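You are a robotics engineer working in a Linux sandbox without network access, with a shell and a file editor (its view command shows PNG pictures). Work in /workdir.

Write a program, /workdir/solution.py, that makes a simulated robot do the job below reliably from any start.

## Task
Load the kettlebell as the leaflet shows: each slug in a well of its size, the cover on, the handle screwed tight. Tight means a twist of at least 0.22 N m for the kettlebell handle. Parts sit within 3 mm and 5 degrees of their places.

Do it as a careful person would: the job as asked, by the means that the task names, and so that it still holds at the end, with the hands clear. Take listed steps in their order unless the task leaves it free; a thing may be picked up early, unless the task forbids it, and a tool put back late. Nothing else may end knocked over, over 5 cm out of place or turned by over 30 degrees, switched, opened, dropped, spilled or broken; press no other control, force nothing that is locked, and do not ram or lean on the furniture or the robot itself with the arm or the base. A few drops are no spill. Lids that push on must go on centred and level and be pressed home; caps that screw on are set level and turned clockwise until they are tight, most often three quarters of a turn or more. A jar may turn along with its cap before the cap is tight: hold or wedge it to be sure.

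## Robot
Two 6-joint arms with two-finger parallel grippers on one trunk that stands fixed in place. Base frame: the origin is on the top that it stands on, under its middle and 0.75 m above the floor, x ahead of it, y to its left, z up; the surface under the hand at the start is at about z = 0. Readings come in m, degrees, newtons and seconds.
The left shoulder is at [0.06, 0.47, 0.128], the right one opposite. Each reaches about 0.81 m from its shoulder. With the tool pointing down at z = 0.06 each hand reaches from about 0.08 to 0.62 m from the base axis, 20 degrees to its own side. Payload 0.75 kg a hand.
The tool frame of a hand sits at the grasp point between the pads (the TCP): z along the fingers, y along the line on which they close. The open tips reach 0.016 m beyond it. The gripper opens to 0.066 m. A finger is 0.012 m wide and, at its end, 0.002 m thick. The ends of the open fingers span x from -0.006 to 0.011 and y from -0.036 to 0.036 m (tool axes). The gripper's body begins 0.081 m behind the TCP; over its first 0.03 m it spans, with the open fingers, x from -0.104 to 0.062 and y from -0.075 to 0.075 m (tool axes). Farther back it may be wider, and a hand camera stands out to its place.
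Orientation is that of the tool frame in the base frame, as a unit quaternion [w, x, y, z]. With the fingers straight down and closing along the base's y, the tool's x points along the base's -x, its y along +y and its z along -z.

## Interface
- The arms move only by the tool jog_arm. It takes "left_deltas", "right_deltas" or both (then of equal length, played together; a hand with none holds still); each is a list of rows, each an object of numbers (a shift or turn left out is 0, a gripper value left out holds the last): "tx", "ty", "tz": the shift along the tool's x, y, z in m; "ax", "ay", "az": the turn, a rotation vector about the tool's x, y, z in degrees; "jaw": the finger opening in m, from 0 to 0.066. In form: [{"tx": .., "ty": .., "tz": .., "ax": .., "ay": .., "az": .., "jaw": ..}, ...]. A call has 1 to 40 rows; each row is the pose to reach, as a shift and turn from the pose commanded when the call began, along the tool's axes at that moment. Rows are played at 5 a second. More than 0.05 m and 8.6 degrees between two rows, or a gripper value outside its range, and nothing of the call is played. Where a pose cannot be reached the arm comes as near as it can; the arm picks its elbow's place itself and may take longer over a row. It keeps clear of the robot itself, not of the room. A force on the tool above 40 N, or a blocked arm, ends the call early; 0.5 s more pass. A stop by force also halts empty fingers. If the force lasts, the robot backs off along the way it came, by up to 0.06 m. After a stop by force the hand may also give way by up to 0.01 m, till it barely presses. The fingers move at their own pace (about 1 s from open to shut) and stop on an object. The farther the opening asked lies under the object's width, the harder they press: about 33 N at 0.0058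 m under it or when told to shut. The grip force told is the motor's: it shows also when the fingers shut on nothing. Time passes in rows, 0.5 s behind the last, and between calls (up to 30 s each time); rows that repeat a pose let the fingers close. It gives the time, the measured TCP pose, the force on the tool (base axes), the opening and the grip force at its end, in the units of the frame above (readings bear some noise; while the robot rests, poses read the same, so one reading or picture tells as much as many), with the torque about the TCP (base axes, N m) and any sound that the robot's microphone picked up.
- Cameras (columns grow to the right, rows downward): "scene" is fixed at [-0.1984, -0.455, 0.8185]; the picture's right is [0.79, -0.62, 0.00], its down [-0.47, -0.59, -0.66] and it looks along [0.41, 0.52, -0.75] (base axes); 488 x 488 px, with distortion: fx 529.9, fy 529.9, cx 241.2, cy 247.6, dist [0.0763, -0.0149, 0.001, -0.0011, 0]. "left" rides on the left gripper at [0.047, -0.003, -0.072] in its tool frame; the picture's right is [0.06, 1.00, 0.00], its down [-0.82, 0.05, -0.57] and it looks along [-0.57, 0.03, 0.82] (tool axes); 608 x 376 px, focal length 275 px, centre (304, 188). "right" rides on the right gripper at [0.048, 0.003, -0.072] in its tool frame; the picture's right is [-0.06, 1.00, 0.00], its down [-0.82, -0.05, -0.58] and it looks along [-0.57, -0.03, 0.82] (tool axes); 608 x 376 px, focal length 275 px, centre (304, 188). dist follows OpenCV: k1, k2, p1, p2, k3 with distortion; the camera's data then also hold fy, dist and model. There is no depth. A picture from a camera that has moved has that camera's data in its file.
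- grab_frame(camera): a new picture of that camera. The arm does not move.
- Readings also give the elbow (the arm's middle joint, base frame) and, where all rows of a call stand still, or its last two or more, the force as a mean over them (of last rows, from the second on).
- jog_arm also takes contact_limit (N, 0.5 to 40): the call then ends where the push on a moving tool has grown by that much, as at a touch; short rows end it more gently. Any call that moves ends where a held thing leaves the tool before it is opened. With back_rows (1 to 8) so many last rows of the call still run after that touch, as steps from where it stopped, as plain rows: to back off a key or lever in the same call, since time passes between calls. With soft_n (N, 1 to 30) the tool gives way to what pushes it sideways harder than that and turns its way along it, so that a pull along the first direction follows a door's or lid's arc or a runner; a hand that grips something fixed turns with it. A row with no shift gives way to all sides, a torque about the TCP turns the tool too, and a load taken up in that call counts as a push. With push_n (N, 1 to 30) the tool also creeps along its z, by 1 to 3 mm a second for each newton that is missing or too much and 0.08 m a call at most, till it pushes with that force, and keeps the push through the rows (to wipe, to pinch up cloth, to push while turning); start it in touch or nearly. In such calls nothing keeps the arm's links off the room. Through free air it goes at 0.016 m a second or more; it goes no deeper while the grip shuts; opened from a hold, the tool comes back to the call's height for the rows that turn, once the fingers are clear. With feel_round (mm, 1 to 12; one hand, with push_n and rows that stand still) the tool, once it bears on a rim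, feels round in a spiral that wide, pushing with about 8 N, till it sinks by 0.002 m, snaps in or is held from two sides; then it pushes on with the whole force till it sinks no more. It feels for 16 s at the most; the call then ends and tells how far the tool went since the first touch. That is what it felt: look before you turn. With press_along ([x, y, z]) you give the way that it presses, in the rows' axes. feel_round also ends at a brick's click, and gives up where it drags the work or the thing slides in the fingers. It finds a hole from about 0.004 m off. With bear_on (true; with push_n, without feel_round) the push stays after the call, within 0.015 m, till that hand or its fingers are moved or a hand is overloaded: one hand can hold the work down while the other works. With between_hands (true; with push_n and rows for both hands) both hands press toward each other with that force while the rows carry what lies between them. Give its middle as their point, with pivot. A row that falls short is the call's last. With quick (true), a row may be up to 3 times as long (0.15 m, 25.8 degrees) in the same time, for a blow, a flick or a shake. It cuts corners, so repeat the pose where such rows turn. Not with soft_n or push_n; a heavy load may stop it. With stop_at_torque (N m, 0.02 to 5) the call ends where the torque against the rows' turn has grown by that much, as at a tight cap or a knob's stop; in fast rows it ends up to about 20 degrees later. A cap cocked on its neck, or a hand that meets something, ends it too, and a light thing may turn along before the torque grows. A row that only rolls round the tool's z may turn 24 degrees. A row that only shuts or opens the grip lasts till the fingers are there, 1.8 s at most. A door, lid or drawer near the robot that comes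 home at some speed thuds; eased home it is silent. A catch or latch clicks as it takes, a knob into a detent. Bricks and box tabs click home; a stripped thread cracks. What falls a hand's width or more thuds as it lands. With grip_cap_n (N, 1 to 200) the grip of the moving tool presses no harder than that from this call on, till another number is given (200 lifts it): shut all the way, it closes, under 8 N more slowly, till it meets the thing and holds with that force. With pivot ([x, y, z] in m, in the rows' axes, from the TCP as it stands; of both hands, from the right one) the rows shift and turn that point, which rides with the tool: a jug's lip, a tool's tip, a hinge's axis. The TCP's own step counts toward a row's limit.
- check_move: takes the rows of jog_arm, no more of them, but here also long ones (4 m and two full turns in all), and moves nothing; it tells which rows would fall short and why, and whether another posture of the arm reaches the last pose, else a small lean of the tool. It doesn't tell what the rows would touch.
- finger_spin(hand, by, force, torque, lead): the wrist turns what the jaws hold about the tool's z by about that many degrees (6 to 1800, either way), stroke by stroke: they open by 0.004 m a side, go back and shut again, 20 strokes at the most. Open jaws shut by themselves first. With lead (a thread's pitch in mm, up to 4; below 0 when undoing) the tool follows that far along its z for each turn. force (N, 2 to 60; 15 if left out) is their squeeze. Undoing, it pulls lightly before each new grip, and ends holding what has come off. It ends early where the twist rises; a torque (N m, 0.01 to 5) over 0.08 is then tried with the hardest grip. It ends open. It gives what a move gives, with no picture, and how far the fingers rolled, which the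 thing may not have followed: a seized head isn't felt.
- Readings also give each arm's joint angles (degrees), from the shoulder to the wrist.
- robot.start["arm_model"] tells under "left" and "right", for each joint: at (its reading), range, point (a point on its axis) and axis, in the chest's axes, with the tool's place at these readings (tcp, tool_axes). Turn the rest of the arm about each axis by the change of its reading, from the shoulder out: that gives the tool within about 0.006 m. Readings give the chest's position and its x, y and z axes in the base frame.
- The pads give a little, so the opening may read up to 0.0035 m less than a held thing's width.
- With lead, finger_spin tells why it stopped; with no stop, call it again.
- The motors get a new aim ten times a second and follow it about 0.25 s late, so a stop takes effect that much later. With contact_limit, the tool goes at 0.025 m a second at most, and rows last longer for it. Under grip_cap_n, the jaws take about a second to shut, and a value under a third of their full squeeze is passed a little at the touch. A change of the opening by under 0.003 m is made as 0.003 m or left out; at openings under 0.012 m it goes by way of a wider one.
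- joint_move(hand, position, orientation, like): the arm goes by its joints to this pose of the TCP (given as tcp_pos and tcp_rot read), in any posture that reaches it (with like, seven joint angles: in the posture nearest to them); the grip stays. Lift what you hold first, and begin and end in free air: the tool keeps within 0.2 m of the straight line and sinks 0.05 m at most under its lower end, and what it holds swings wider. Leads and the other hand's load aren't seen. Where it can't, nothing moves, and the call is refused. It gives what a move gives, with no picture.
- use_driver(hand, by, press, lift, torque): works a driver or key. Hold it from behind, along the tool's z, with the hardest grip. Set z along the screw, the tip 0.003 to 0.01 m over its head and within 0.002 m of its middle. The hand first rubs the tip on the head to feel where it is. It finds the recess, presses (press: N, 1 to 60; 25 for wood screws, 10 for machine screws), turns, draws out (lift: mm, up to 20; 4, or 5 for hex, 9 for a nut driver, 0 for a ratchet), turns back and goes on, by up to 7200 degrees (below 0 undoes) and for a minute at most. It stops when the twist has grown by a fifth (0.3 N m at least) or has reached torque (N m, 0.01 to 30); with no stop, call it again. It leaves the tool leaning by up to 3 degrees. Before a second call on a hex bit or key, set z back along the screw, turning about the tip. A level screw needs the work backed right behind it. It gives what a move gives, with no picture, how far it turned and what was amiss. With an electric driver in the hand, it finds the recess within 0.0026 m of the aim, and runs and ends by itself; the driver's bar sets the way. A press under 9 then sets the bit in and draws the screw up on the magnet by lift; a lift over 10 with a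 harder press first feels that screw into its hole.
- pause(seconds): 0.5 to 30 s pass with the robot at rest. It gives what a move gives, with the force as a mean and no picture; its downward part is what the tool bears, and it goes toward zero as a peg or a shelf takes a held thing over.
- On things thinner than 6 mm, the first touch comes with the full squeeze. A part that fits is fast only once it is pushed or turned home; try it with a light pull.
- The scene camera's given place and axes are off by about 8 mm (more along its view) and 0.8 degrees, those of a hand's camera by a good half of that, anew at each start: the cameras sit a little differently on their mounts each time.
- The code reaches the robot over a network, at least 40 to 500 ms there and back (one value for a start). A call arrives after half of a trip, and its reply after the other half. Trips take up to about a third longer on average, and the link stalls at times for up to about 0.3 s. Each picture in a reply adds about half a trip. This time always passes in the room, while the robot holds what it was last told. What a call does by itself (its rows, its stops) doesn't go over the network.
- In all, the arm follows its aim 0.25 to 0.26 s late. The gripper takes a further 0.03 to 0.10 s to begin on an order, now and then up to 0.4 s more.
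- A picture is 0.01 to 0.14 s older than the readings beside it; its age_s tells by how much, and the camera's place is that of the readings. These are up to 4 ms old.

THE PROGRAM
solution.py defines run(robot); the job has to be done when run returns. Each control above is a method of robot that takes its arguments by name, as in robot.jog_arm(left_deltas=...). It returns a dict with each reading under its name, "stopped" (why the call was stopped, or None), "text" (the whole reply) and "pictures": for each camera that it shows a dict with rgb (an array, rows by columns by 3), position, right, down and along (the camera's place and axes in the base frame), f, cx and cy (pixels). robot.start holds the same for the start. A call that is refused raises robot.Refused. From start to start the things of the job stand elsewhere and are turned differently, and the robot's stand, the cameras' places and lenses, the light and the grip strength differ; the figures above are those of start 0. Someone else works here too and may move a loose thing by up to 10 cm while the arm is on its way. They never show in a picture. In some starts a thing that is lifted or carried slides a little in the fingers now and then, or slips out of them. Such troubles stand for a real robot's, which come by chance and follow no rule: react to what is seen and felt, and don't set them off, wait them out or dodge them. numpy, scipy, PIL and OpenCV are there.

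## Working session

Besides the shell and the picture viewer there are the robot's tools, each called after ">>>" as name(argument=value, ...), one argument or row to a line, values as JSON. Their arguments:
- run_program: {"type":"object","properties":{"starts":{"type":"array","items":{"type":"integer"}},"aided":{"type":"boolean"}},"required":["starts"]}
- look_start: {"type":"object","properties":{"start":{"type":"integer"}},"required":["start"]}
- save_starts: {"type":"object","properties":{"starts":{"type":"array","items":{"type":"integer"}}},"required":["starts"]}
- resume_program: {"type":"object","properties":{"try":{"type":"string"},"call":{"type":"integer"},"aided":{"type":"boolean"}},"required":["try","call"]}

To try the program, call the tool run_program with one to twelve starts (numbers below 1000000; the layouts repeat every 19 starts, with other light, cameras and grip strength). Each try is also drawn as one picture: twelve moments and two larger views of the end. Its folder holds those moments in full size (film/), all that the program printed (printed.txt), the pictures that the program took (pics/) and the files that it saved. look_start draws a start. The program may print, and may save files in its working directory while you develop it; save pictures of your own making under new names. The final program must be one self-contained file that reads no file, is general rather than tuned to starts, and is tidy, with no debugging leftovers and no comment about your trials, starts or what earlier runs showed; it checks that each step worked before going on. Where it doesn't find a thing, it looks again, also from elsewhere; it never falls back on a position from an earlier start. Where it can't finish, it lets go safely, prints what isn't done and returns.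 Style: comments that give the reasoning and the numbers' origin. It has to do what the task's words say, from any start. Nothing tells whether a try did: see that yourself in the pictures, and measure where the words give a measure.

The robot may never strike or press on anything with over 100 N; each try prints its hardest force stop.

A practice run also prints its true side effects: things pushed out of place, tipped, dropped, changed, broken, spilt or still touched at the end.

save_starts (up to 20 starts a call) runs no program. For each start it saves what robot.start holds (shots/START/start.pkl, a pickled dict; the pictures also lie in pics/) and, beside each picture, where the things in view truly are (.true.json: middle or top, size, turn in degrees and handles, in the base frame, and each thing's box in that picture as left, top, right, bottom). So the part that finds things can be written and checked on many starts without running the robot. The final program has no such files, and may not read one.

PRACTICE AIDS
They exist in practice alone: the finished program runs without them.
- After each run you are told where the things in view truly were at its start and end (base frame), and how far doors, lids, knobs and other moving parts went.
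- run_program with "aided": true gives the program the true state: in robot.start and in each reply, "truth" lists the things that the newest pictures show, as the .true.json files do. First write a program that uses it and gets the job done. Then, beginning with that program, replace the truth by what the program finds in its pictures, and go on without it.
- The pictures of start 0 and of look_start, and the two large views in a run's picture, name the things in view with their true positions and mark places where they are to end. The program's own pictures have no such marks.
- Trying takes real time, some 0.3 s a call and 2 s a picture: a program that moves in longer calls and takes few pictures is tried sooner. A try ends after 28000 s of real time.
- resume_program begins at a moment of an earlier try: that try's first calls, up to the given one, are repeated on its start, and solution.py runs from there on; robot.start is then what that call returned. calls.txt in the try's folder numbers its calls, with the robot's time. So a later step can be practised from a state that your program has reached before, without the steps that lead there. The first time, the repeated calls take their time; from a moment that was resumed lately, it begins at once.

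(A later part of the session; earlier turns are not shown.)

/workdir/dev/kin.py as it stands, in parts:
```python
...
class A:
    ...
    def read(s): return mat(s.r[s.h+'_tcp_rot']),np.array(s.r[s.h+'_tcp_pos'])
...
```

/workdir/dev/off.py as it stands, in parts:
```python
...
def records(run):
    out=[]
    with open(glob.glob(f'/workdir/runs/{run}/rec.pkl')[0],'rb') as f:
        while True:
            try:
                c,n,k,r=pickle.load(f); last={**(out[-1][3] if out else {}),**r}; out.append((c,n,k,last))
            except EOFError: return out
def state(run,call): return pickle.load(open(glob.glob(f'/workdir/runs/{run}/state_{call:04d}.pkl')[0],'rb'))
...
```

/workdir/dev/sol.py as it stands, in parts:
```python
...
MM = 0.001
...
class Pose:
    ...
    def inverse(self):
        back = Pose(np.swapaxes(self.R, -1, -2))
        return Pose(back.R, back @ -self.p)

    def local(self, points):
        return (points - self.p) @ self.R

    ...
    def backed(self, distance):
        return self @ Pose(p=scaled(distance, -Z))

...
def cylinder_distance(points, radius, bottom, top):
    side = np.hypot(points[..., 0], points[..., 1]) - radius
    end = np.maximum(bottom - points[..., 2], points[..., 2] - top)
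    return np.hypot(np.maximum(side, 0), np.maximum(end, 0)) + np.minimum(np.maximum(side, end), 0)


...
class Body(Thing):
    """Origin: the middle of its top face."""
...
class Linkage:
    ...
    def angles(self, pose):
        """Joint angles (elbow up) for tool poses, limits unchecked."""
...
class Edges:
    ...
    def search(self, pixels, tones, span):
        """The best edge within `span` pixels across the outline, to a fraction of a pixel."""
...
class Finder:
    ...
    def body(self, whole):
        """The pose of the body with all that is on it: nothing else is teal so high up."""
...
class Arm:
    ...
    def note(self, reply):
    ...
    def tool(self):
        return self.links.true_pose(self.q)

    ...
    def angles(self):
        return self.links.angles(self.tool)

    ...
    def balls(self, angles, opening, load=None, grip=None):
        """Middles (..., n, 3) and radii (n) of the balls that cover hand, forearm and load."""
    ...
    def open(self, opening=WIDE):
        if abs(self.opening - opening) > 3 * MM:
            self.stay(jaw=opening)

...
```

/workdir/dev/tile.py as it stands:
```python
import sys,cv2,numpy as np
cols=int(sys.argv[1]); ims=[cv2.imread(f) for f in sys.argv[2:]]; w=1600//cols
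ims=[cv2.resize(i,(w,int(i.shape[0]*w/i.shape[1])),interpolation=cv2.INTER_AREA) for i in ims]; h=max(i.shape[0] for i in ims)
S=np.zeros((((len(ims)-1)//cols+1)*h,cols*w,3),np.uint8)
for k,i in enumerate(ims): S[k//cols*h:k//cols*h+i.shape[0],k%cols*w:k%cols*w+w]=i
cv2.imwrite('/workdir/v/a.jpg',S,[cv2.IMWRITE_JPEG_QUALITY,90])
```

```bash
cd /workdir && for r in 105 106; do echo == $r; grep -h "truth.*body\|^[0-9]* body\| stroke \|FORK" runs/024_start$r/log.txt | sed 's/.*truth.*\(\[body [^]]*\] [-0-9.]*\).*/T \1/' | uniq | cut -c1-130; done
```

```text
== 105
92 body 0.82 -0.17 [-0.12 0.026] [[-0.076 0.059 0.11 -0.96 -0.055 -0.014]]
T [body [186.0 0.000 75.0] -95.0
112 body 0.78 0.18 [-0.18 0.26] [[0.12 -0.017 -0.052 -0.37 -0.40 0.28]]
T [body [186.0 0.000 75.0] -95.0
T [body [184.0 -10.0 75.0] -85.0
157 body 0.33 0.094 [-1.34 -3.65] [[-0.087 -0.020 0.013 -1.18 0.77 0.53]]
T [body [184.0 -10.0 75.0] -85.0
165 body 0.52 6.30 [0.22 -3.68] [[-0.089 0.055 0.13 -1.78 0.58 0.61]]
T [body [184.0 -10.0 75.0] -85.0
174 body 0.80 3.88 [-0.21 -3.46] [[-0.11 -0.080 0.051 -0.82 0.45 0.56]]
T [body [184.0 -10.0 75.0] -85.0
200 body 0.76 -0.21 [0.57 0.49] [[0.084 -0.14 -0.075 0.20 0.50 0.73]]
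T [body [184.0 -10.0 75.0] -85.0
224 body 0.71 0.066 [0.67 -0.36] [[-0.28 -0.24 0.072 -0.59 -1.28 1.36]]
T [body [184.0 -10.0 75.0] -85.0
318 FORK right 0.000
319 body 0.63 0.24 [-1.99 -1.28] [[0.18 -0.19 0.045 -0.84 1.69 -0.13]]
T [body [184.0 -10.0 75.0] -85.0
323 stroke -15.7 147.9 None -0.061 [1.00 4.90 1.50] [0.71 0.96 0.49]
326 body 0.65 0.63 [0.36 0.19] [[-0.16 -0.014 0.002 -0.20 0.67 -0.10]]
T [body [184.0 -10.0 75.0] -85.0
331 stroke -82.9 147.8 None -0.039 [1.10 7.30 2.80] [-1.41 -0.43 2.00]
334 body 0.61 3.53 [-0.13 -0.032] [[-0.20 -0.16 -0.012 0.49 0.26 0.28]]
T [body [184.0 -10.0 75.0] -85.0
339 stroke -85.7 147.8 None -0.031 [1.50 10.0 3.70] [-0.30 -0.68 0.59]
342 body 0.62 3.13 [-0.26 -0.040] [[-0.20 -0.21 -0.021 0.92 0.15 0.20]]
T [body [184.0 -10.0 75.0] -85.0
347 stroke -85.5 148.2 None -0.031 [2.20 9.20 3.70] [-0.84 -0.24 0.20]
350 body 0.66 3.60 [0.18 -0.015] [[-0.23 -0.097 -0.017 0.051 0.012 0.041]]
T [body [184.0 -10.0 75.0] -85.0
355 stroke -85.3 148.1 None -0.070 [1.60 5.80 1.70] [-0.62 -0.43 0.19]
358 body 0.71 3.61 [-0.098 -0.097] [[-0.27 -0.004 -0.002 -0.34 0.006 0.089]]
T [body [184.0 -10.0 75.0] -85.0
362 stroke -85.6 148.1 None -0.050 [2.70 8.80 3.60] [-1.01 0.23 2.19]
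365 body 0.69 3.57 [-0.23 -0.12] [[-0.28 -0.020 -0.047 -0.25 -0.58 0.043]]
T [body [184.0 -10.0 75.0] -85.0
372 stroke -85.3 148.4 None -0.050 [-0.70 -3.10 0.30] [-1.46 0.43 4.70]
375 body 0.73 4.33 [-0.12 0.21] [[-0.28 -0.12 -0.017 0.25 -0.28 0.053]]
T [body [184.0 -10.0 75.0] -85.0
381 stroke -86.0 147.9 None -0.050 [1.70 5.80 1.30] [-0.97 0.64 1.29]
384 body 0.70 2.94 [-0.10 0.031] [[-0.29 -0.082 -0.040 0.12 -0.30 0.19]]
T [body [184.0 -10.0 75.0] -85.0
390 stroke -84.9 3.41 stopped in row 4 (right hand): the torque grew by the amount asked; the commanded pose is now the measured o
T [body [185.0 -11.0 75.0] -86.0
== 106
45 body 0.88 -0.020 [-0.070 -0.27] [[-0.10 -0.13 0.028 -1.04 1.02 0.16]]
T [body [292.0 1.00 75.0] -91.0
71 body 0.73 -0.13 [0.16 1.58] [[0.015 -0.11 0.041 -1.08 -0.22 -0.23]]
T [body [292.0 1.00 75.0] -91.0
93 body 0.76 0.35 [0.68 -2.22] [[0.14 -0.27 0.001 0.28 -0.55 0.47]]
T [body [292.0 1.00 75.0] -91.0
114 body 0.84 -0.12 [-0.28 -0.53] [[0.003 -0.60 0.30 1.57 -0.33 0.48]]
T [body [292.0 1.00 75.0] -91.0
158 body 0.76 0.71 [0.15 2.35] [[-0.14 -0.40 0.042 -1.51 0.57 -0.40]]
T [body [292.0 1.00 75.0] -91.0
266 FORK left 10.0
267 body 0.51 -0.33 [-0.021 -0.96] [[-0.17 -0.53 0.19 -0.96 -0.78 1.61]]
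T [body [292.0 1.00 75.0] -91.0
271 stroke -92.9 148.7 None -0.047 [3.70 -7.10 1.70] [1.37 -0.61 2.20]
274 body 0.59 -1.21 [-0.17 -0.40] [[-0.23 -0.12 -0.16 -1.30 0.65 1.02]]
T [body [292.0 1.00 75.0] -91.0
279 stroke -80.0 147.9 None -0.064 [2.30 -5.80 1.70] [2.28 -0.56 7.29]
282 body 0.69 -3.10 [-0.20 -0.21] [[-0.19 -0.20 -0.17 -0.81 1.44 1.28]]
T [body [293.0 1.00 75.0] -91.0
286 stroke -79.1 147.3 None -0.058 [1.70 -2.90 -1.30] [0.86 0.059 0.32]
289 body 0.70 -0.33 [-0.031 0.072] [[-0.19 -0.22 -0.19 -0.51 1.33 0.56]]
T [body [293.0 1.00 75.0] -91.0
293 stroke -82.3 147.9 None -0.077 [-1.70 -0.60 -2.20] [1.79 0.75 1.17]
296 body 0.74 0.035 [0.38 0.19] [[-0.16 -0.16 -0.13 -0.69 1.57 0.41]]
T [body [293.0 1.00 75.0] -91.0
300 stroke -82.4 148.9 None -0.027 [-0.90 2.20 -3.10] [0.097 1.74 2.57]
303 body 0.74 2.42 [0.033 0.74] [[-0.14 -0.088 -0.13 -0.27 1.09 -0.82]]
T [body [293.0 1.00 75.0] -91.0
307 stroke -83.2 147.1 None -0.043 [2.60 -4.00 -0.10] [-0.28 -0.36 0.92]
310 body 0.74 -0.46 [0.072 0.68] [[-0.20 -0.076 -0.15 -0.17 0.47 -1.37]]
T [body [293.0 1.00 75.0] -91.0
316 stroke -82.8 148.7 None -0.019 [2.00 -3.80 2.10] [4.13 0.22 6.52]
319 body 0.76 -0.89 [0.18 -0.14] [[-0.13 0.024 -0.10 -0.51 0.82 -1.67]]
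T [body [293.0 1.00 75.0] -91.0
327 stroke -79.8 146.2 stopped in row 4 (left hand): the torque grew by the amount asked; the commanded pose is now the measured o
T [body [304.0 3.00 75.0] -104.0
```

```bash
cd /workdir && awk '$1>=101 && $1<=143' runs/024_start105/log.txt | cut -c1-220; echo; awk '$1>=319' runs/024_start106/log.txt | cut -c1-320; echo; for f in runs/01[4-9]*/log.txt runs/02*/log.txt; do python3 - $f <<'EOF'
import re,sys
L=open(sys.argv[1]).read().split('\n'); B=[(int(l.split()[0]),[float(x) for x in m.groups()]) for l in L for m in [re.search(r'truth.*\[body \[([-\d.]+) ([-\d.]+) [-\d.]+\] ([-\d.]+)',l)] if m]
fk=[(int(l.split()[0]),l.split()[-1]) for l in L if 'FORK' in l]
ch=[f'{c}:{((b[0]-a[0])**2+(b[1]-a[1])**2)**.5:.0f}mm/{b[2]-a[2]:.0f}' for (_,a),(c,b) in zip(B,B[1:]) if abs(b[0]-a[0])+abs(b[1]-a[1])>3 or abs(b[2]-a[2])>3]
if B: print(sys.argv[1][5:-8],fk[:1],*ch)
EOF
done
```

```text
101 on body steel slug 0.78 0.83 [37.5 -3.57 -14.3] 0.027 moved [-0.29 0.020 1.23] 0.027
101 sits True [-0.29 0.020 1.23] 0.027
101    truth [[body [186.0 0.000 75.0] -95.0 0] [steel [335.0 290.0 14.0] 178.0 90] [steel [354.0 192.0 46.0] -162.0 0] [steel [223.0 -4.00 70.0] 139.0 0]]
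101 PICK steel slug [356.7 193.8 46.1] tilt 0.14 cost 0.12 left lean 23.9 24.0 open 58.0 to [159.9 26.1 80.0] 0.000
103 refit steel slug 0.79 [355.2 193.9 46.8] 0.13 moved [-1.47 0.038 0.77] 0.16
104    creep [18.3 19.8 -62.6] 0.61 [2.80 -5.60 -0.30] 0.000
105    creep [5.19 2.55 -17.8] 0.54 [0.40 -0.90 2.60] 1.44
106    creep [0.16 0.87 -3.52] 0.32 [0.50 -1.70 1.80] 0.33
107    creep [0.76 0.075 -0.21] 0.21 [0.70 -1.50 2.20] -0.11
108 shut 27.3 31.3 [-0.061 -0.034 -0.021 0.80 1.04 1.39]
109 lifted 27.3 [-0.30 0.20 -7.80]
112 grip steel slug 0.85 [162.9 24.5 138.6] 1.01 moved [0.56 -0.51 -0.23] 0.84
112 body 0.78 0.18 [-0.18 0.26] [[0.12 -0.017 -0.052 -0.37 -0.40 0.28]]
112    truth [[body [186.0 0.000 75.0] -95.0 0] [steel [335.0 290.0 14.0] 178.0 90] [steel [161.0 23.0 138.0] 153.0 1] [steel [223.0 -4.00 70.0] 139.0 0]]
112    creep [-3.23 1.20 -16.1] 1.01 [0.10 -1.70 0.000] 0.000
113    creep [-2.99 -0.57 -9.91] 0.13 [1.00 -0.60 -2.10] -0.095
114    creep [0.14 -0.22 -1.92] 0.22 [0.70 -1.50 -0.90] -0.65
115    creep [0.036 -0.013 -1.12] 0.22 [-0.10 -1.10 -0.50] -0.004
116 in [-0.89 -0.59 -14.4] [0.70 -1.60 -1.10] foot [0.57 -1.10]
118 home [-0.72 0.67 4.17] [-0.20 -0.60 1.30]
119 release 66.0 64.5
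121 on body steel slug 0.077 0.23 [-28.6 25.1 -20.4] 0.008 moved [-0.051 0.095 -4.91] 0.008
121 sits False [0.000 0.000 0.000] 0.000
121    truth [[body [184.0 -10.0 75.0] -85.0 0] [steel [335.0 290.0 14.0] 178.0 90] [steel [152.0 10.0 70.0] 162.0 0] [steel [222.0 -7.00 70.0] 149.0 0]]
121 look left az 135.0 el 20.0 0.20 0.050 [100.4 -4.11 126.4 -37.5 43.0 78.3]
123 look left az 75.0 el 20.0 0.20 -0.30 [48.5 -8.21 135.0 69.4 45.2 -105.7]
125 on body steel slug 0.37 0.35 [-28.4 25.1 -13.6] 1.51 moved [0.17 0.020 1.85] 1.51
125 sits True [0.17 0.020 1.85] 1.51
125    truth [[body [184.0 -10.0 75.0] -85.0 0] [steel [335.0 290.0 14.0] 178.0 90] [steel [152.0 10.0 70.0] 162.0 0] [steel [222.0 -7.00 70.0] 149.0 0]]
125 PICK steel slug [337.3 292.7 13.7] tilt 91.3 cost 1.54 left lean 41.3 50.0 open 58.0 to [337.0 87.5 46.0] 0.000
128 refit steel slug 0.76 [335.7 292.9 14.6] 90.3 moved [-1.54 0.26 0.97] 1.00
129    creep [1.19 42.9 -44.0] 1.63 [0.30 0.90 1.50] 0.000
130    creep [1.79 9.81 -7.55] 0.82 [2.50 -5.10 -2.40] -3.19
131    creep [-0.87 2.19 -2.80] 0.42 [4.30 -5.10 -2.00] -2.69
132    creep [-1.19 0.41 -1.10] 0.54 [2.60 -3.30 -1.00] -2.50
133 shut 27.3 30.6 [-0.32 0.39 -0.16 -0.78 -0.27 -0.001]
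134 lifted 27.3 [0.20 0.40 -6.40]
136 grip steel slug 0.89 [335.4 87.7 97.4] 0.54 moved [0.13 -0.40 0.21] 0.36
136    truth [[body [184.0 -10.0 75.0] -85.0 0] [steel [333.0 87.0 96.0] 154.0 179] [steel [152.0 10.0 70.0] 162.0 0] [steel [222.0 -7.00 70.0] 149.0 0]]
136    creep [1.67 -0.20 -47.5] 0.54 [0.30 -0.60 -1.20] 0.000
137    creep [1.16 0.87 -13.1] 0.35 [0.50 -0.40 -1.20] 1.20
138    creep [-0.81 0.17 -2.98] 0.24 [0.000 0.20 -0.80] 0.91
139    creep [-1.32 -0.29 -0.18] 0.27 [1.10 -0.30 -0.30] 0.35
140 put [2.17 -1.38 0.92] 0.85 [1.40 2.60 6.70]
141 release 66.0 66.0
143 refit steel slug 0.79 [339.7 86.1 46.6] 0.38 moved [1.64 -0.93 0.59] 0.38
143    truth [[steel [337.0 85.0 46.0] 154.0 180] [steel [152.0 10.0 70.0] 162.0 0] [steel [222.0 -7.00 70.0] 149.0 0]]
143 PICK steel slug [339.7 86.1 46.6] tilt 0.38 cost 0.19 right lean 24.2 24.0 open 58.0 to [155.6 -18.2 80.0] 0.000

319 body 0.76 -0.89 [0.18 -0.14] [[-0.13 0.024 -0.10 -0.51 0.82 -1.67]]
319    truth [[body [293.0 1.00 75.0] -91.0 0] [handle [293.0 1.00 188.0] -163.0 0]]
320    creep [1.73 -9.26 -52.9] 0.76 [0.20 -1.80 1.30] 0.000
321    creep [1.48 -1.90 -10.7] 0.35 [4.80 -10.2 4.90] -2.52
322    creep [0.67 0.091 -4.91] 0.12 [5.20 -9.50 4.10] -0.38
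326    >> stopped in row 12 (left hand): the torque grew by the amount asked; the commanded pose is now the measured one
327    >> stopped in row 4 (left hand): the torque grew by the amount asked; the commanded pose is now the measured one
327 stroke -79.8 146.2 stopped in row 4 (left hand): the torque grew by the amount asked; the commanded pose is now the measured one -0.009 [2.50 -3.10 1.90] [7.16 3.26 4.67]
329 look left az 45.0 el 20.0 0.24 0.050 [36.8 31.4 61.1 30.5 93.9 -99.2]
331 look left az 135.0 el 20.0 0.20 0.35 [62.2 -0.76 115.2 28.8 43.4 12.0]
333 on body handle 0.46 0.51 [-0.021 -0.023 40.9] 1.06 moved [-0.021 -0.023 0.62] 5.48
333 sits True [-0.021 -0.023 0.62] 1.06
333    truth [[body [304.0 3.00 75.0] -104.0 0] [handle [304.0 3.00 188.0] 27.0 0]]

014_start39 [(366, '6.00')]
014_start42 [(278, '0.000')]
014_start43 [(275, '10.0')]
014_start49 [(319, '10.0')] 384:9mm/-11
014_start50 [(261, '0.000')]
014_start52 [(254, '0.000')]
017_start46 [(288, '0.000')]
017_start51 [(294, '4.00')] 396:4mm/-4
017_start53 [(366, '0.000')]
017_start54 [(217, '0.000')]
017_start55 [(216, '4.00')]
017_start56 [(230, '0.000')]
017_start59 [(760, '10.0')]
018_start48 [(379, '2.00')]
018_start60 [(394, '12.0')]
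018_start61 [(347, '0.000')]
018_start62 []
018_start63 []
018_start64 []
019_start48 [(254, '2.00')]
019_start59 [(270, '10.0')]
019_start62 [(429, '8.00')]
019_start63 [(301, '0.000')] 369:5mm/-6
019_start64 [(370, '8.00')] 436:4mm/-4
024_start105 [(318, '0.000')] 121:10mm/10
024_start106 [(266, '10.0')] 333:11mm/-13
024_start107 [(302, '0.000')]
024_start109 [(290, '0.000')]
```

```bash
cd /workdir && cat > dev/t2.py <<'EOF'
from off import *
run='024_start105'; job=state(run,101); R=records(run)
left,right=job.arms
for c,n,k,r in R:
    if 115<=c<=121:
        left.note(r); t=job.body.pose.inverse()@left.tool
        m,rad=left.balls(left.angles,left.opening); loc=job.body.pose.local(m)
        stud=(cylinder_distance(loc,Body.STUD_RADIUS,0,Body.STUD_TOP)-rad); face=(cylinder_distance(loc,Body.LIP,-0.02,0)-rad)
        print(c,n,(left.tool.p-job.body.pose.p)/MM,'y',left.tool.R[:,1],'z',left.tool.R[:,2],left.opening,r['left_gripper_force'],r['left_ft_force'],'stud',round(stud.min()/MM,1),stud.argmin(),'face',round(face.min()/MM,1))
        if c==119:
            for b in (0,5,10,20,30,40):
                m,rad=left.balls(left.links.angles(left.tool.backed(b*MM)),0.066); loc=job.body.pose.local(m); print('   back',b,(cylinder_distance(loc,Body.STUD_RADIUS,0,Body.STUD_TOP)-rad).min()/MM)
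            print('stud top in tool',left.tool.local(job.body.pose@(Body.STUD_TOP*Z))/MM,left.tool.local(job.body.pose.p)/MM)
EOF
cd dev && OMP_NUM_THREADS=1 python3 t2.py
```

```text
115 jog_arm [-31.08  25.39  69.88] y [-0.    1.    0.02] z [ 0.41  0.02 -0.91] 0.0273 31.2 [-0.1, -1.1, -0.5] stud 20.7 10 face 52.7
116 jog_arm [-31.5   26.17  51.37] y [-0.    1.    0.02] z [ 0.41  0.02 -0.91] 0.0273 31.6 [0.7, -1.6, -1.1] stud 19.8 12 face 34.2
117 jog_arm [-30.71  25.09  37.65] y [-0.    1.    0.02] z [ 0.41  0.02 -0.91] 0.0273 31.9 [0.2, -1.9, 0.1] stud 18.7 12 face 20.5
118 jog_arm [-30.42  25.88  20.42] y [-0.    1.    0.02] z [ 0.41  0.02 -0.91] 0.0273 31.0 [-0.2, -0.6, 1.3] stud 18.3 16 face 3.2
119 jog_arm [-31.92  27.39  21.73] y [0.01 1.   0.02] z [ 0.42  0.02 -0.91] 0.0645 0.1 [-2.0, 5.4, 8.0] stud 19.5 10 face 4.0
   back 0 19.618043244829078
   back 5 21.679760829557598
   back 10 23.745881462280277
   back 20 27.88827147643909
   back 30 32.0406745249958
   back 40 36.200255841575995
stud top in tool [-42.29 -26.45 -15.13] [-20.33 -27.74  32.54]
120 jog_arm [-58.35  24.87  77.02] y [0.01 1.   0.03] z [ 0.42  0.02 -0.91] 0.066 0.0 [0.3, -0.7, -3.1] stud 47.4 10 face 59.3
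121 grab_frame [-58.35  24.87  77.02] y [0.01 1.   0.03] z [ 0.42  0.02 -0.91] 0.066 0.0 [0.3, -0.7, -3.1] stud 47.4 10 face 59.3
```

```bash
cd /workdir && cat runs/023_start106/printed.txt; ls runs/023_start106/pics/*.png | sed 's/.*\///;s/.png//' | tr '\n' ' '; echo; cat runs/023_start109/printed.txt; cat > dev/t2.py <<'EOF'
from off import *
import re
H=[];B=[];O=[]
for d in sorted(glob.glob('/workdir/runs/01[4-9]*/rec.pkl')+glob.glob('/workdir/runs/02*/rec.pkl')):
    run=d.split('/')[-2]; L=open(d[:-7]+'log.txt').read().split('\n'); R={c:(k,{x:r[x] for x in ('left_ft_force','right_ft_force')}) for c,n,k,r in records(run)}; part=None
    for l in L:
        w=l.split()
        if ' PICK ' in l: part=w[2]; side='left' if ' left ' in l else 'right'
        m=re.match(r'(\d+) home \[\S+ \S+ (\S+)\]',l)
        if m and part in('steel','brass') and int(m[1])+1 in R: H.append((float(m[2]),R[int(m[1])][1][side+'_ft_force'][2],R[int(m[1])+1][1][side+'_ft_force'][2]))
        if len(w)>2 and w[1]=='body': B.append((float(w[2]),part,run,w[0]))
        m=re.match(r'(\d+) on body (\D+) (\S+) (\S+)',l)
        if m: O.append((float(m[4]),float(m[3]),m[2],run,m[1]))
H=np.array(sorted(H)); print(len(H)); print(H[:12].T); print(np.percentile(H,[0,10,50,90,100],axis=0)); print(H[np.argsort(-H[:,2])[:10]].T)
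print(sorted(B)[:14]); print(np.percentile([b[0] for b in B],[5,25,50])); print(sorted(O)[:16]); print(np.percentile([b[0] for b in O],[5,25,50]))
EOF
cd dev && OMP_NUM_THREADS=1 python3 t2.py
```

```text
Trouble: the fingers missed the brass slug.
The kettlebell is loaded and its handle is tight.
000_left 000_right 000_scene 004_left 006_left 009_left 011_left 014_left 016_left 018_left 021_left 025_right 028_right 030_right 033_right 035_right 038_right 040_right 043_right 046_right 057_right 073_right 077_left 089_left 103_left 107_right 118_right 129_right 132_right 143_right 155_right 160_left 174_left 176_left 179_left 181_left 183_left 185_left 188_left 190_left 194_right 196_right 198_right 200_right 203_right 205_right 207_right 209_right 213_left 223_left 230_left 233_left 242_left 253_left 257_right 266_left 270_left 285_left 287_left 290_left 305_left 308_left 317_right 319_right 327_right 330_left 341_right 343_right 358_right 360_right 363_left 371_left 377_left 385_left 393_left 400_left 408_left 418_left 429_left 431_left 
Trouble: the steel slug slipped out of the fingers.
Trouble: the steel slug slipped out of the fingers.
Trouble: the steel slug slipped out of the fingers.
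Trouble: the brass slug slipped out of the fingers.
Trouble: the handle slipped out of the fingers.
The kettlebell is loaded and its handle is tight.
135
[[ 1.95  2.19  2.29  2.61  3.    3.07  3.15  3.23  3.32  3.33  3.51  3.52]
 [-3.5  -0.9  -0.1   2.5  -1.1  -0.4  -4.1   1.2   0.5  -0.2  -0.2  -0.2 ]
 [-0.1  -0.4   2.5   1.4  -0.7   1.6  -1.1   1.7  -1.    1.    6.7   2.9 ]]
[[ 1.95 -4.1  -1.7 ]
 [ 3.8  -0.9  -0.32]
 [ 5.19  0.4   1.3 ]
 [ 7.03  2.2   2.86]
 [11.3  26.2  10.7 ]]
[[ 4.75  4.    4.17  3.51  4.56  7.08  3.99  7.17  5.08  5.1 ]
 [11.9   0.5   1.3  -0.2   0.8   5.2   2.2  -0.4   1.4   1.1 ]
 [10.7   8.7   8.    6.7   4.1   4.1   3.9   3.7   3.3   3.3 ]]
[(0.24, 'steel', '018_start62', '606'), (0.25, 'steel', '018_start62', '166'), (0.27, 'steel', '018_start62', '534'), (0.28, 'steel', '018_start62', '703'), (0.28, 'steel', '018_start62', '793'), (0.28, 'steel', '018_start62', '853'), (0.29, 'steel', '018_start62', '368'), (0.3, 'steel', '018_start62', '456'), (0.3, 'steel', '018_start62', '46'), (0.31, 'steel', '018_start62', '260'), (0.32, 'steel', '018_start62', '241'), (0.32, 'steel', '018_start62', '470'), (0.32, 'steel', '018_start62', '57'), (0.32, 'steel', '018_start62', '681')]
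[0.33 0.62 0.73]
[(0.23, 0.077, 'steel slug', '024_start105', '121'), (0.35, 0.37, 'steel slug', '024_start105', '125'), (0.48, 0.76, 'steel slug', '014_start43', '59'), (0.51, 0.46, 'handle', '024_start106', '333'), (0.53, 0.44, 'cover', '014_start52', '201'), (0.53, 0.61, 'cover', '017_start51', '251'), (0.54, 0.53, 'handle', '014_start50', '259'), (0.54, 0.55, 'cover', '014_start50', '192'), (0.54, 0.59, 'handle', '014_start50', '246'), (0.54, 0.6, 'cover', '017_start51', '251'), (0.55, 0.59, 'cover', '014_start50', '192'), (0.55, 0.61, 'handle', '014_start50', '246'), (0.56, 0.53, 'handle', '014_start39', '364'), (0.57, 0.5, 'handle', '014_start39', '347'), (0.57, 0.51, 'handle', '014_start39', '347'), (0.57, 0.52, 'cover', '024_start106', '184')]
[0.57 0.66 0.73]
```

```bash
cd /workdir && grep "^[0-9]* body" runs/01[4-9]*/log.txt runs/02*/log.txt | grep -v 018_start62 | awk '{print $3,$1}' | sort -n | head -12 | tr '\n' ' '; R=runs/023_start106/pics; sed -n 156,175p runs/023_start106/calls.txt | tr '\n' ';'; python3 dev/tile.py 2 $R/160_left.png $R/213_left.png $R/006_left.png $R/176_left.png runs/024_start106/d013*br0.jpg; awk '$1>=128 && $1<=147' runs/024_start106/log.txt | cut -c1-200
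```

```text
0.33 runs/024_start105/log.txt:157 0.48 runs/017_start46/log.txt:289 0.48 runs/017_start59/log.txt:261 0.48 runs/019_start59/log.txt:271 0.49 runs/014_start43/log.txt:46 0.50 runs/017_start51/log.txt:295 0.50 runs/018_start61/log.txt:45 0.50 runs/018_start64/log.txt:108 0.50 runs/019_start62/log.txt:430 0.51 runs/024_start106/log.txt:267 0.51 runs/024_start109/log.txt:291 0.52 runs/017_start56/log.txt:231 156 287.4 s grab_frame;157 292.4 s jog_arm;158 292.7 s grab_frame;159 298.6 s jog_arm;160 303.7 s jog_arm;161 304.0 s grab_frame;162 308.2 s jog_arm;163 308.5 s grab_frame;164 313.3 s jog_arm;165 313.6 s grab_frame;166 318.6 s jog_arm;167 318.9 s grab_frame;168 323.2 s jog_arm;169 323.5 s grab_frame;170 325.9 s jog_arm;171 326.2 s grab_frame;172 328.9 s jog_arm;173 329.2 s grab_frame;174 334.2 s jog_arm;175 334.6 s grab_frame;128 on body brass slug 0.77 0.80 [11.0 -36.3 -16.1] 0.021 moved [-0.27 -0.019 -0.64] 0.021
128 sits True [-0.27 -0.019 -0.64] 0.021
128    truth [[body [292.0 1.00 75.0] -91.0 0] [brass [158.0 207.0 11.0] -93.0 90] [brass [304.0 -36.0 70.0] -16.0 0]]
128 PICK brass slug [148.3 208.2 9.90] tilt 89.8 cost 1.50 left lean 39.9 50.0 open 53.0 to [227.4 201.4 46.0] 0.000
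131 refit brass slug 0.69 [149.1 207.4 11.2] 92.1 moved [0.86 -0.87 1.28] 2.26
132    creep [39.1 -4.50 -46.1] 1.20 [0.000 0.000 1.60] 0.000
133    creep [11.4 -0.76 -11.2] 0.11 [0.10 -0.80 2.70] 0.84
134    creep [2.74 0.22 -2.80] 0.14 [0.10 -0.30 2.60] 0.75
135    creep [0.37 0.15 -0.10] 0.15 [-1.00 -1.40 2.30] 0.084
136 shut 21.8 31.8 [0.024 -0.078 -0.024 -0.68 0.15 0.20]
137 lifted 21.8 [-0.10 -0.40 -6.40]
140 grip brass slug 0.84 [225.9 202.8 95.4] 1.82 moved [-0.73 0.14 -0.35] 2.25
140    truth [[body [292.0 1.00 75.0] -91.0 0] [brass [236.0 201.0 95.0] 163.0 1] [brass [304.0 -36.0 70.0] -16.0 0]]
140    creep [1.91 -1.43 -45.2] 1.82 [-1.30 0.20 0.70] 0.000
141    creep [-1.11 -0.62 -10.1] 0.40 [-0.90 -0.30 0.10] -1.22
142    creep [-0.34 -1.55 -2.61] 0.24 [0.70 -0.70 0.50] -1.14
143    creep [-0.22 -0.72 0.050] 0.068 [0.50 0.90 -0.10] -1.84
144 put [0.35 -2.00 -0.72] 0.76 [-3.50 2.10 12.7]
145 release 63.8 64.0
147 refit brass slug 0.77 [228.4 198.9 46.4] 0.84 moved [1.56 -0.51 0.37] 0.84
147    truth [[brass [238.0 197.0 46.0] 163.0 0] [brass [304.0 -36.0 70.0] -16.0 0]]
147 PICK brass slug [228.4 198.9 46.4] tilt 0.84 cost 0.18 left lean 24.1 24.0 open 53.0 to [297.0 35.7 80.0] 0.000
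```

View /workdir/v/a.jpg

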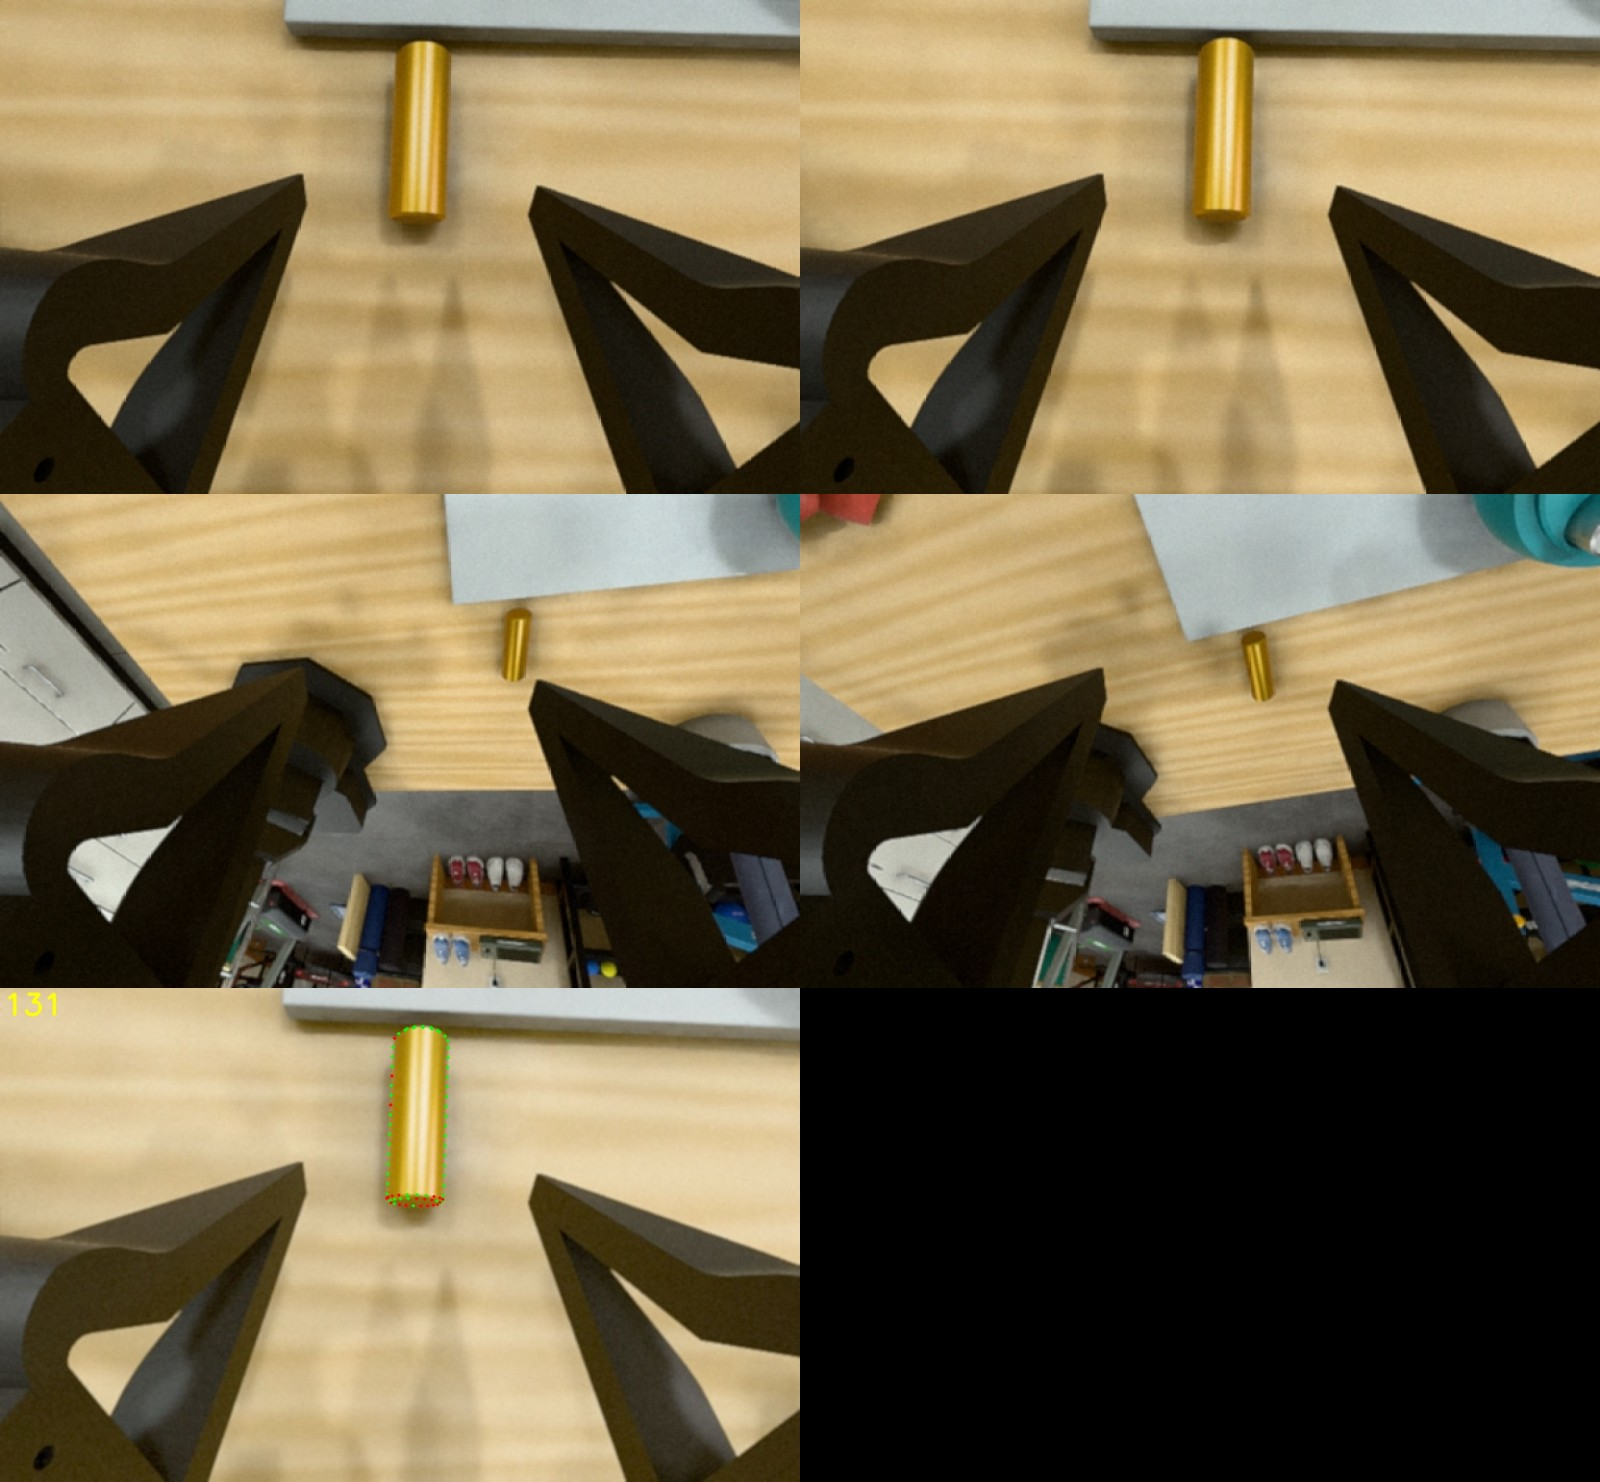

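```bash
cd /workdir && sed -n 140,156p runs/023_start106/calls.txt | tr '\n' ';'; cat > solution.py <<'EOF'
def run(robot):
    print(robot.start["text"][:900])
EOF
```

```text
140 253.5 s jog_arm;141 255.5 s jog_arm;142 258.2 s jog_arm;143 262.9 s jog_arm;144 263.2 s grab_frame;145 268.0 s jog_arm;146 268.3 s grab_frame;147 272.0 s jog_arm;148 272.4 s grab_frame;149 276.7 s jog_arm;150 277.0 s grab_frame;151 281.2 s jog_arm;152 281.5 s grab_frame;153 284.1 s jog_arm;154 284.3 s grab_frame;155 287.1 s jog_arm;156 287.4 s grab_frame;
```

```bash
cd /workdir && sed -n 130,143p runs/023_start106/calls.txt | tr '\n' ';'
```

```text
130 241.7 s jog_arm;131 242.0 s grab_frame;132 243.6 s jog_arm;133 245.8 s jog_arm;134 247.1 s jog_arm;135 248.2 s jog_arm;136 249.2 s jog_arm;137 250.2 s jog_arm;138 251.2 s jog_arm;139 252.2 s jog_arm;140 253.5 s jog_arm;141 255.5 s jog_arm;142 258.2 s jog_arm;143 262.9 s jog_arm;
```

>>> resume_program(
  try="023_start106",
  call=140,
)

```text
start 106: the program ran to its end; ended at 254 s after 0 calls; force stops 1, the hardest at 48 N; side effects: none; picture: runs/025_start106/film.png
truly, at the start (base frame, m): kettlebell body middle [0.292, 0.001, 0.075], turned -91.0 degrees; thick steel slug middle [0.265, -0.116, 0.046], turned 176.0 degrees; thin brass slug middle [0.158, 0.207, 0.011], turned -93.0 degrees; thick steel slug middle [0.409, -0.088, 0.046], turned -9.0 degrees; thick steel slug middle [0.313, 0.111, 0.046], turned 15.0 degrees; thin brass slug middle [0.391, -0.016, 0.046], turned -19.0 degrees; kettlebell cover middle [0.231, -0.234, 0.033], turned -70.0 degrees; kettlebell handle middle [0.451, 0.06, 0.031], turned 91.0 degrees; kettlebell board middle [0.332, 0.0, 0.011], turned -91.0 degrees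; kettlebell leaflet middle [0.592, -0.004, 0.133], turned -91.0 degrees; red gym shorts middle [0.481, 0.478, 0.032], its own corners (two of the hem, then the upper outer ends) [[0.438, 0.486, 0.001], [0.451, 0.363, 0.002], [0.557, 0.363, 0.006], [0.578, 0.492, 0.002]], the middle of its top edge [0.511, 0.404, 0.001], 18% lying open
truly, at the end (base frame, m): kettlebell body middle [0.292, 0.001, 0.075], turned -91.0 degrees; thick steel slug middle [0.261, -0.02, 0.07], turned 6.0 degrees; thick steel slug middle [0.262, 0.024, 0.07], turned -1.0 degrees; thin brass slug middle [0.303, -0.035, 0.07], turned -16.0 degrees; kettlebell cover middle [0.231, -0.234, 0.033], turned -70.0 degrees; kettlebell handle middle [0.451, 0.06, 0.03], turned 91.0 degrees; kettlebell board middle [0.332, 0.0, 0.011], turned -91.0 degrees; ab roller board middle [0.111, 0.009, -0.233], turned -89.0 degrees; roller axle middle [0.02, 0.012, -0.226], turned -179.0 degrees; red gym shorts middle [0.481, 0.478, 0.032], its own corners (two of the hem, then the upper outer ends) [[0.438, 0.486, 0.001], [0.451, 0.363, 0.002], [0.557, 0.363, 0.006], [0.578, 0.492, 0.002]], the middle of its top edge [0.511, 0.404, 0.001], 18% lying open; carousel vane middle [0.022, 0.214, -0.399], turned 91.0 degrees
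time_s: 253.5
left_tcp_pos: [0.1364, 0.2038, 0.0057]
left_tcp_rot: [0.017, 0.942, -0.037, 0.333]
left_ft_force: [3.2, -2.7, 2.4]
left_mean force: [-12.29, 13.09, 23.04]
left_wrist_torque: [-0.16, 0.0, -0.05]
left_opening: 0.0303
left_gripper_force: 0.9
left_joint angles: [100.9, 8.3, 0.0, 140.1, -53.7, 51.0, -41.5]
left_elbow: [0.0408, 0.3699, 0.416]
right_tcp_pos: [0.3759, -0.4463, 0.3113]
right_tcp_rot: [0.065, -0.048, 0.997, 0.002]
right_ft_force: [2.4, 0.5, 2.1]
right_mean force: [2.85, 0.17, 0.25]
right_wrist_torque: [-0.05, 0.17, 0.02]
right_opening: 0.0658
right_gripper_force: 0.1
right_joint angles: [4.3, -11.2, 0.0, 86.6, 0.1, 97.1, -1.3]
right_elbow: [0.0602, -0.4699, 0.4339]
left joints allow a turn about the tool's z of: [130.0, -210.0]
chest position: [0.0, 0.0, 0.128]
chest axes: [[1.0, 0.0, 0.0], [0.0, 1.0, 0.0], [0.0, 0.0, 1.0]]
stops so far: 1, the hardest at 48 N
stoppe
```

```bash
cd /workdir && cat > solution.py <<'EOF'
def run(robot):
    print([robot.start[k] for k in ("left_tcp_pos","left_tcp_rot","left_ft_force","left_opening")])
EOF
cd dev; python3 - <<'EOF'
from off import *
for c,n,k,r in records('024_start106'):
    if 131<=c<=137: print(c,[r[k] for k in ("left_tcp_pos","left_tcp_rot","left_ft_force","left_opening")])
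EOF
```

```text
131 [[0.0906, 0.2057, 0.0532], [0.031, 0.945, -0.037, 0.325], [-1.2, -0.5, 3.7], 0.066]
132 [[0.0899, 0.2059, 0.0529], [0.03, 0.944, -0.04, 0.326], [0.0, 0.0, 1.6], 0.053]
133 [[0.1169, 0.2034, 0.018], [0.034, 0.943, -0.033, 0.33], [0.1, -0.8, 2.7], 0.053]
134 [[0.1253, 0.2027, 0.0096], [0.034, 0.943, -0.033, 0.329], [0.1, -0.3, 2.6], 0.053]
135 [[0.1276, 0.2029, 0.0069], [0.034, 0.943, -0.034, 0.329], [-1.0, -1.4, 2.3], 0.053]
136 [[0.1276, 0.2029, 0.0062], [0.033, 0.943, -0.033, 0.329], [0.4, -0.7, 2.8], 0.0218]
137 [[0.1291, 0.203, 0.0552], [0.035, 0.942, -0.038, 0.332], [-0.1, -0.4, -6.4], 0.0218]
```

>>> resume_program(
  try="023_start106",
  call=139,
)

```text
start 106: the program ran to its end; ended at 252 s after 0 calls; force stops 0; side effects: none; picture: runs/026_start106/film.png
truly, at the start (base frame, m): kettlebell body middle [0.292, 0.001, 0.075], turned -91.0 degrees; thick steel slug middle [0.265, -0.116, 0.046], turned 176.0 degrees; thin brass slug middle [0.158, 0.207, 0.011], turned -93.0 degrees; thick steel slug middle [0.409, -0.088, 0.046], turned -9.0 degrees; thick steel slug middle [0.313, 0.111, 0.046], turned 15.0 degrees; thin brass slug middle [0.391, -0.016, 0.046], turned -19.0 degrees; kettlebell cover middle [0.231, -0.234, 0.033], turned -70.0 degrees; kettlebell handle middle [0.451, 0.06, 0.031], turned 91.0 degrees; kettlebell board middle [0.332, 0.0, 0.011], turned -91.0 degrees; kettlebell leaflet middle [0.592, -0.004, 0.133], turned -91.0 degrees; red gym shorts middle [0.481, 0.478, 0.032], its own corners (two of the hem, then the upper outer ends) [[0.438, 0.486, 0.001], [0.451, 0.363, 0.002], [0.557, 0.363, 0.006], [0.578, 0.492, 0.002]], the middle of its top edge [0.511, 0.404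, 0.001], 18% lying open
truly, at the end (base frame, m): kettlebell body middle [0.292, 0.001, 0.075], turned -91.0 degrees; thick steel slug middle [0.261, -0.02, 0.07], turned 6.0 degrees; thick steel slug middle [0.262, 0.024, 0.07], turned -1.0 degrees; thin brass slug middle [0.303, -0.035, 0.07], turned -16.0 degrees; kettlebell cover middle [0.231, -0.234, 0.033], turned -70.0 degrees; kettlebell handle middle [0.451, 0.06, 0.03], turned 91.0 degrees; kettlebell board middle [0.332, 0.0, 0.011], turned -91.0 degrees; ab roller board middle [0.111, 0.009, -0.233], turned -89.0 degrees; roller axle middle [0.02, 0.012, -0.226], turned -179.0 degrees; red gym shorts middle [0.481, 0.478, 0.032], its own corners (two of the hem, then the upper outer ends) [[0.438, 0.486, 0.001], [0.451, 0.363, 0.002], [0.557, 0.363, 0.006], [0.578, 0.492, 0.002]], the middle of its top edge [0.511, 0.404, 0.001], 18% lying open; carousel vane middle [0.022, 0.214, -0.399], turned 91.0 degrees
[[0.1306, 0.2017, 0.0064], [0.026, 0.944, -0.035, 0.327], [-13.0, 9.1, 20.3], 0.054]
```

>>> resume_program(
  try="023_start106",
  call=135,
)

```text
start 106: the program ran to its end; ended at 248 s after 0 calls; force stops 0; side effects: none; picture: runs/027_start106/film.png
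truly, at the start (base frame, m): kettlebell body middle [0.292, 0.001, 0.075], turned -91.0 degrees; thick steel slug middle [0.265, -0.116, 0.046], turned 176.0 degrees; thin brass slug middle [0.158, 0.207, 0.011], turned -93.0 degrees; thick steel slug middle [0.409, -0.088, 0.046], turned -9.0 degrees; thick steel slug middle [0.313, 0.111, 0.046], turned 15.0 degrees; thin brass slug middle [0.391, -0.016, 0.046], turned -19.0 degrees; kettlebell cover middle [0.231, -0.234, 0.033], turned -70.0 degrees; kettlebell handle middle [0.451, 0.06, 0.031], turned 91.0 degrees; kettlebell board middle [0.332, 0.0, 0.011], turned -91.0 degrees; kettlebell leaflet middle [0.592, -0.004, 0.133], turned -91.0 degrees; red gym shorts middle [0.481, 0.478, 0.032], its own corners (two of the hem, then the upper outer ends) [[0.438, 0.486, 0.001], [0.451, 0.363, 0.002], [0.557, 0.363, 0.006], [0.578, 0.492, 0.002]], the middle of its top edge [0.511, 0.404, 0.001], 18% lying open
truly, at the end (base frame, m): kettlebell body middle [0.292, 0.001, 0.075], turned -91.0 degrees; thick steel slug middle [0.261, -0.02, 0.07], turned 6.0 degrees; thick steel slug middle [0.262, 0.024, 0.07], turned -1.0 degrees; thin brass slug middle [0.303, -0.035, 0.07], turned -16.0 degrees; kettlebell cover middle [0.231, -0.234, 0.033], turned -70.0 degrees; kettlebell handle middle [0.451, 0.06, 0.03], turned 91.0 degrees; kettlebell board middle [0.332, 0.0, 0.011], turned -91.0 degrees; ab roller board middle [0.111, 0.009, -0.233], turned -89.0 degrees; roller axle middle [0.02, 0.012, -0.226], turned -179.0 degrees; red gym shorts middle [0.481, 0.478, 0.032], its own corners (two of the hem, then the upper outer ends) [[0.438, 0.486, 0.001], [0.451, 0.363, 0.002], [0.557, 0.363, 0.006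], [0.578, 0.492, 0.002]], the middle of its top edge [0.511, 0.404, 0.001], 18% lying open; carousel vane middle [0.022, 0.214, -0.399], turned 91.0 degrees
[[0.1283, 0.2033, 0.0062], [0.024, 0.944, -0.037, 0.327], [-6.6, 5.5, 11.0], 0.0534]
```

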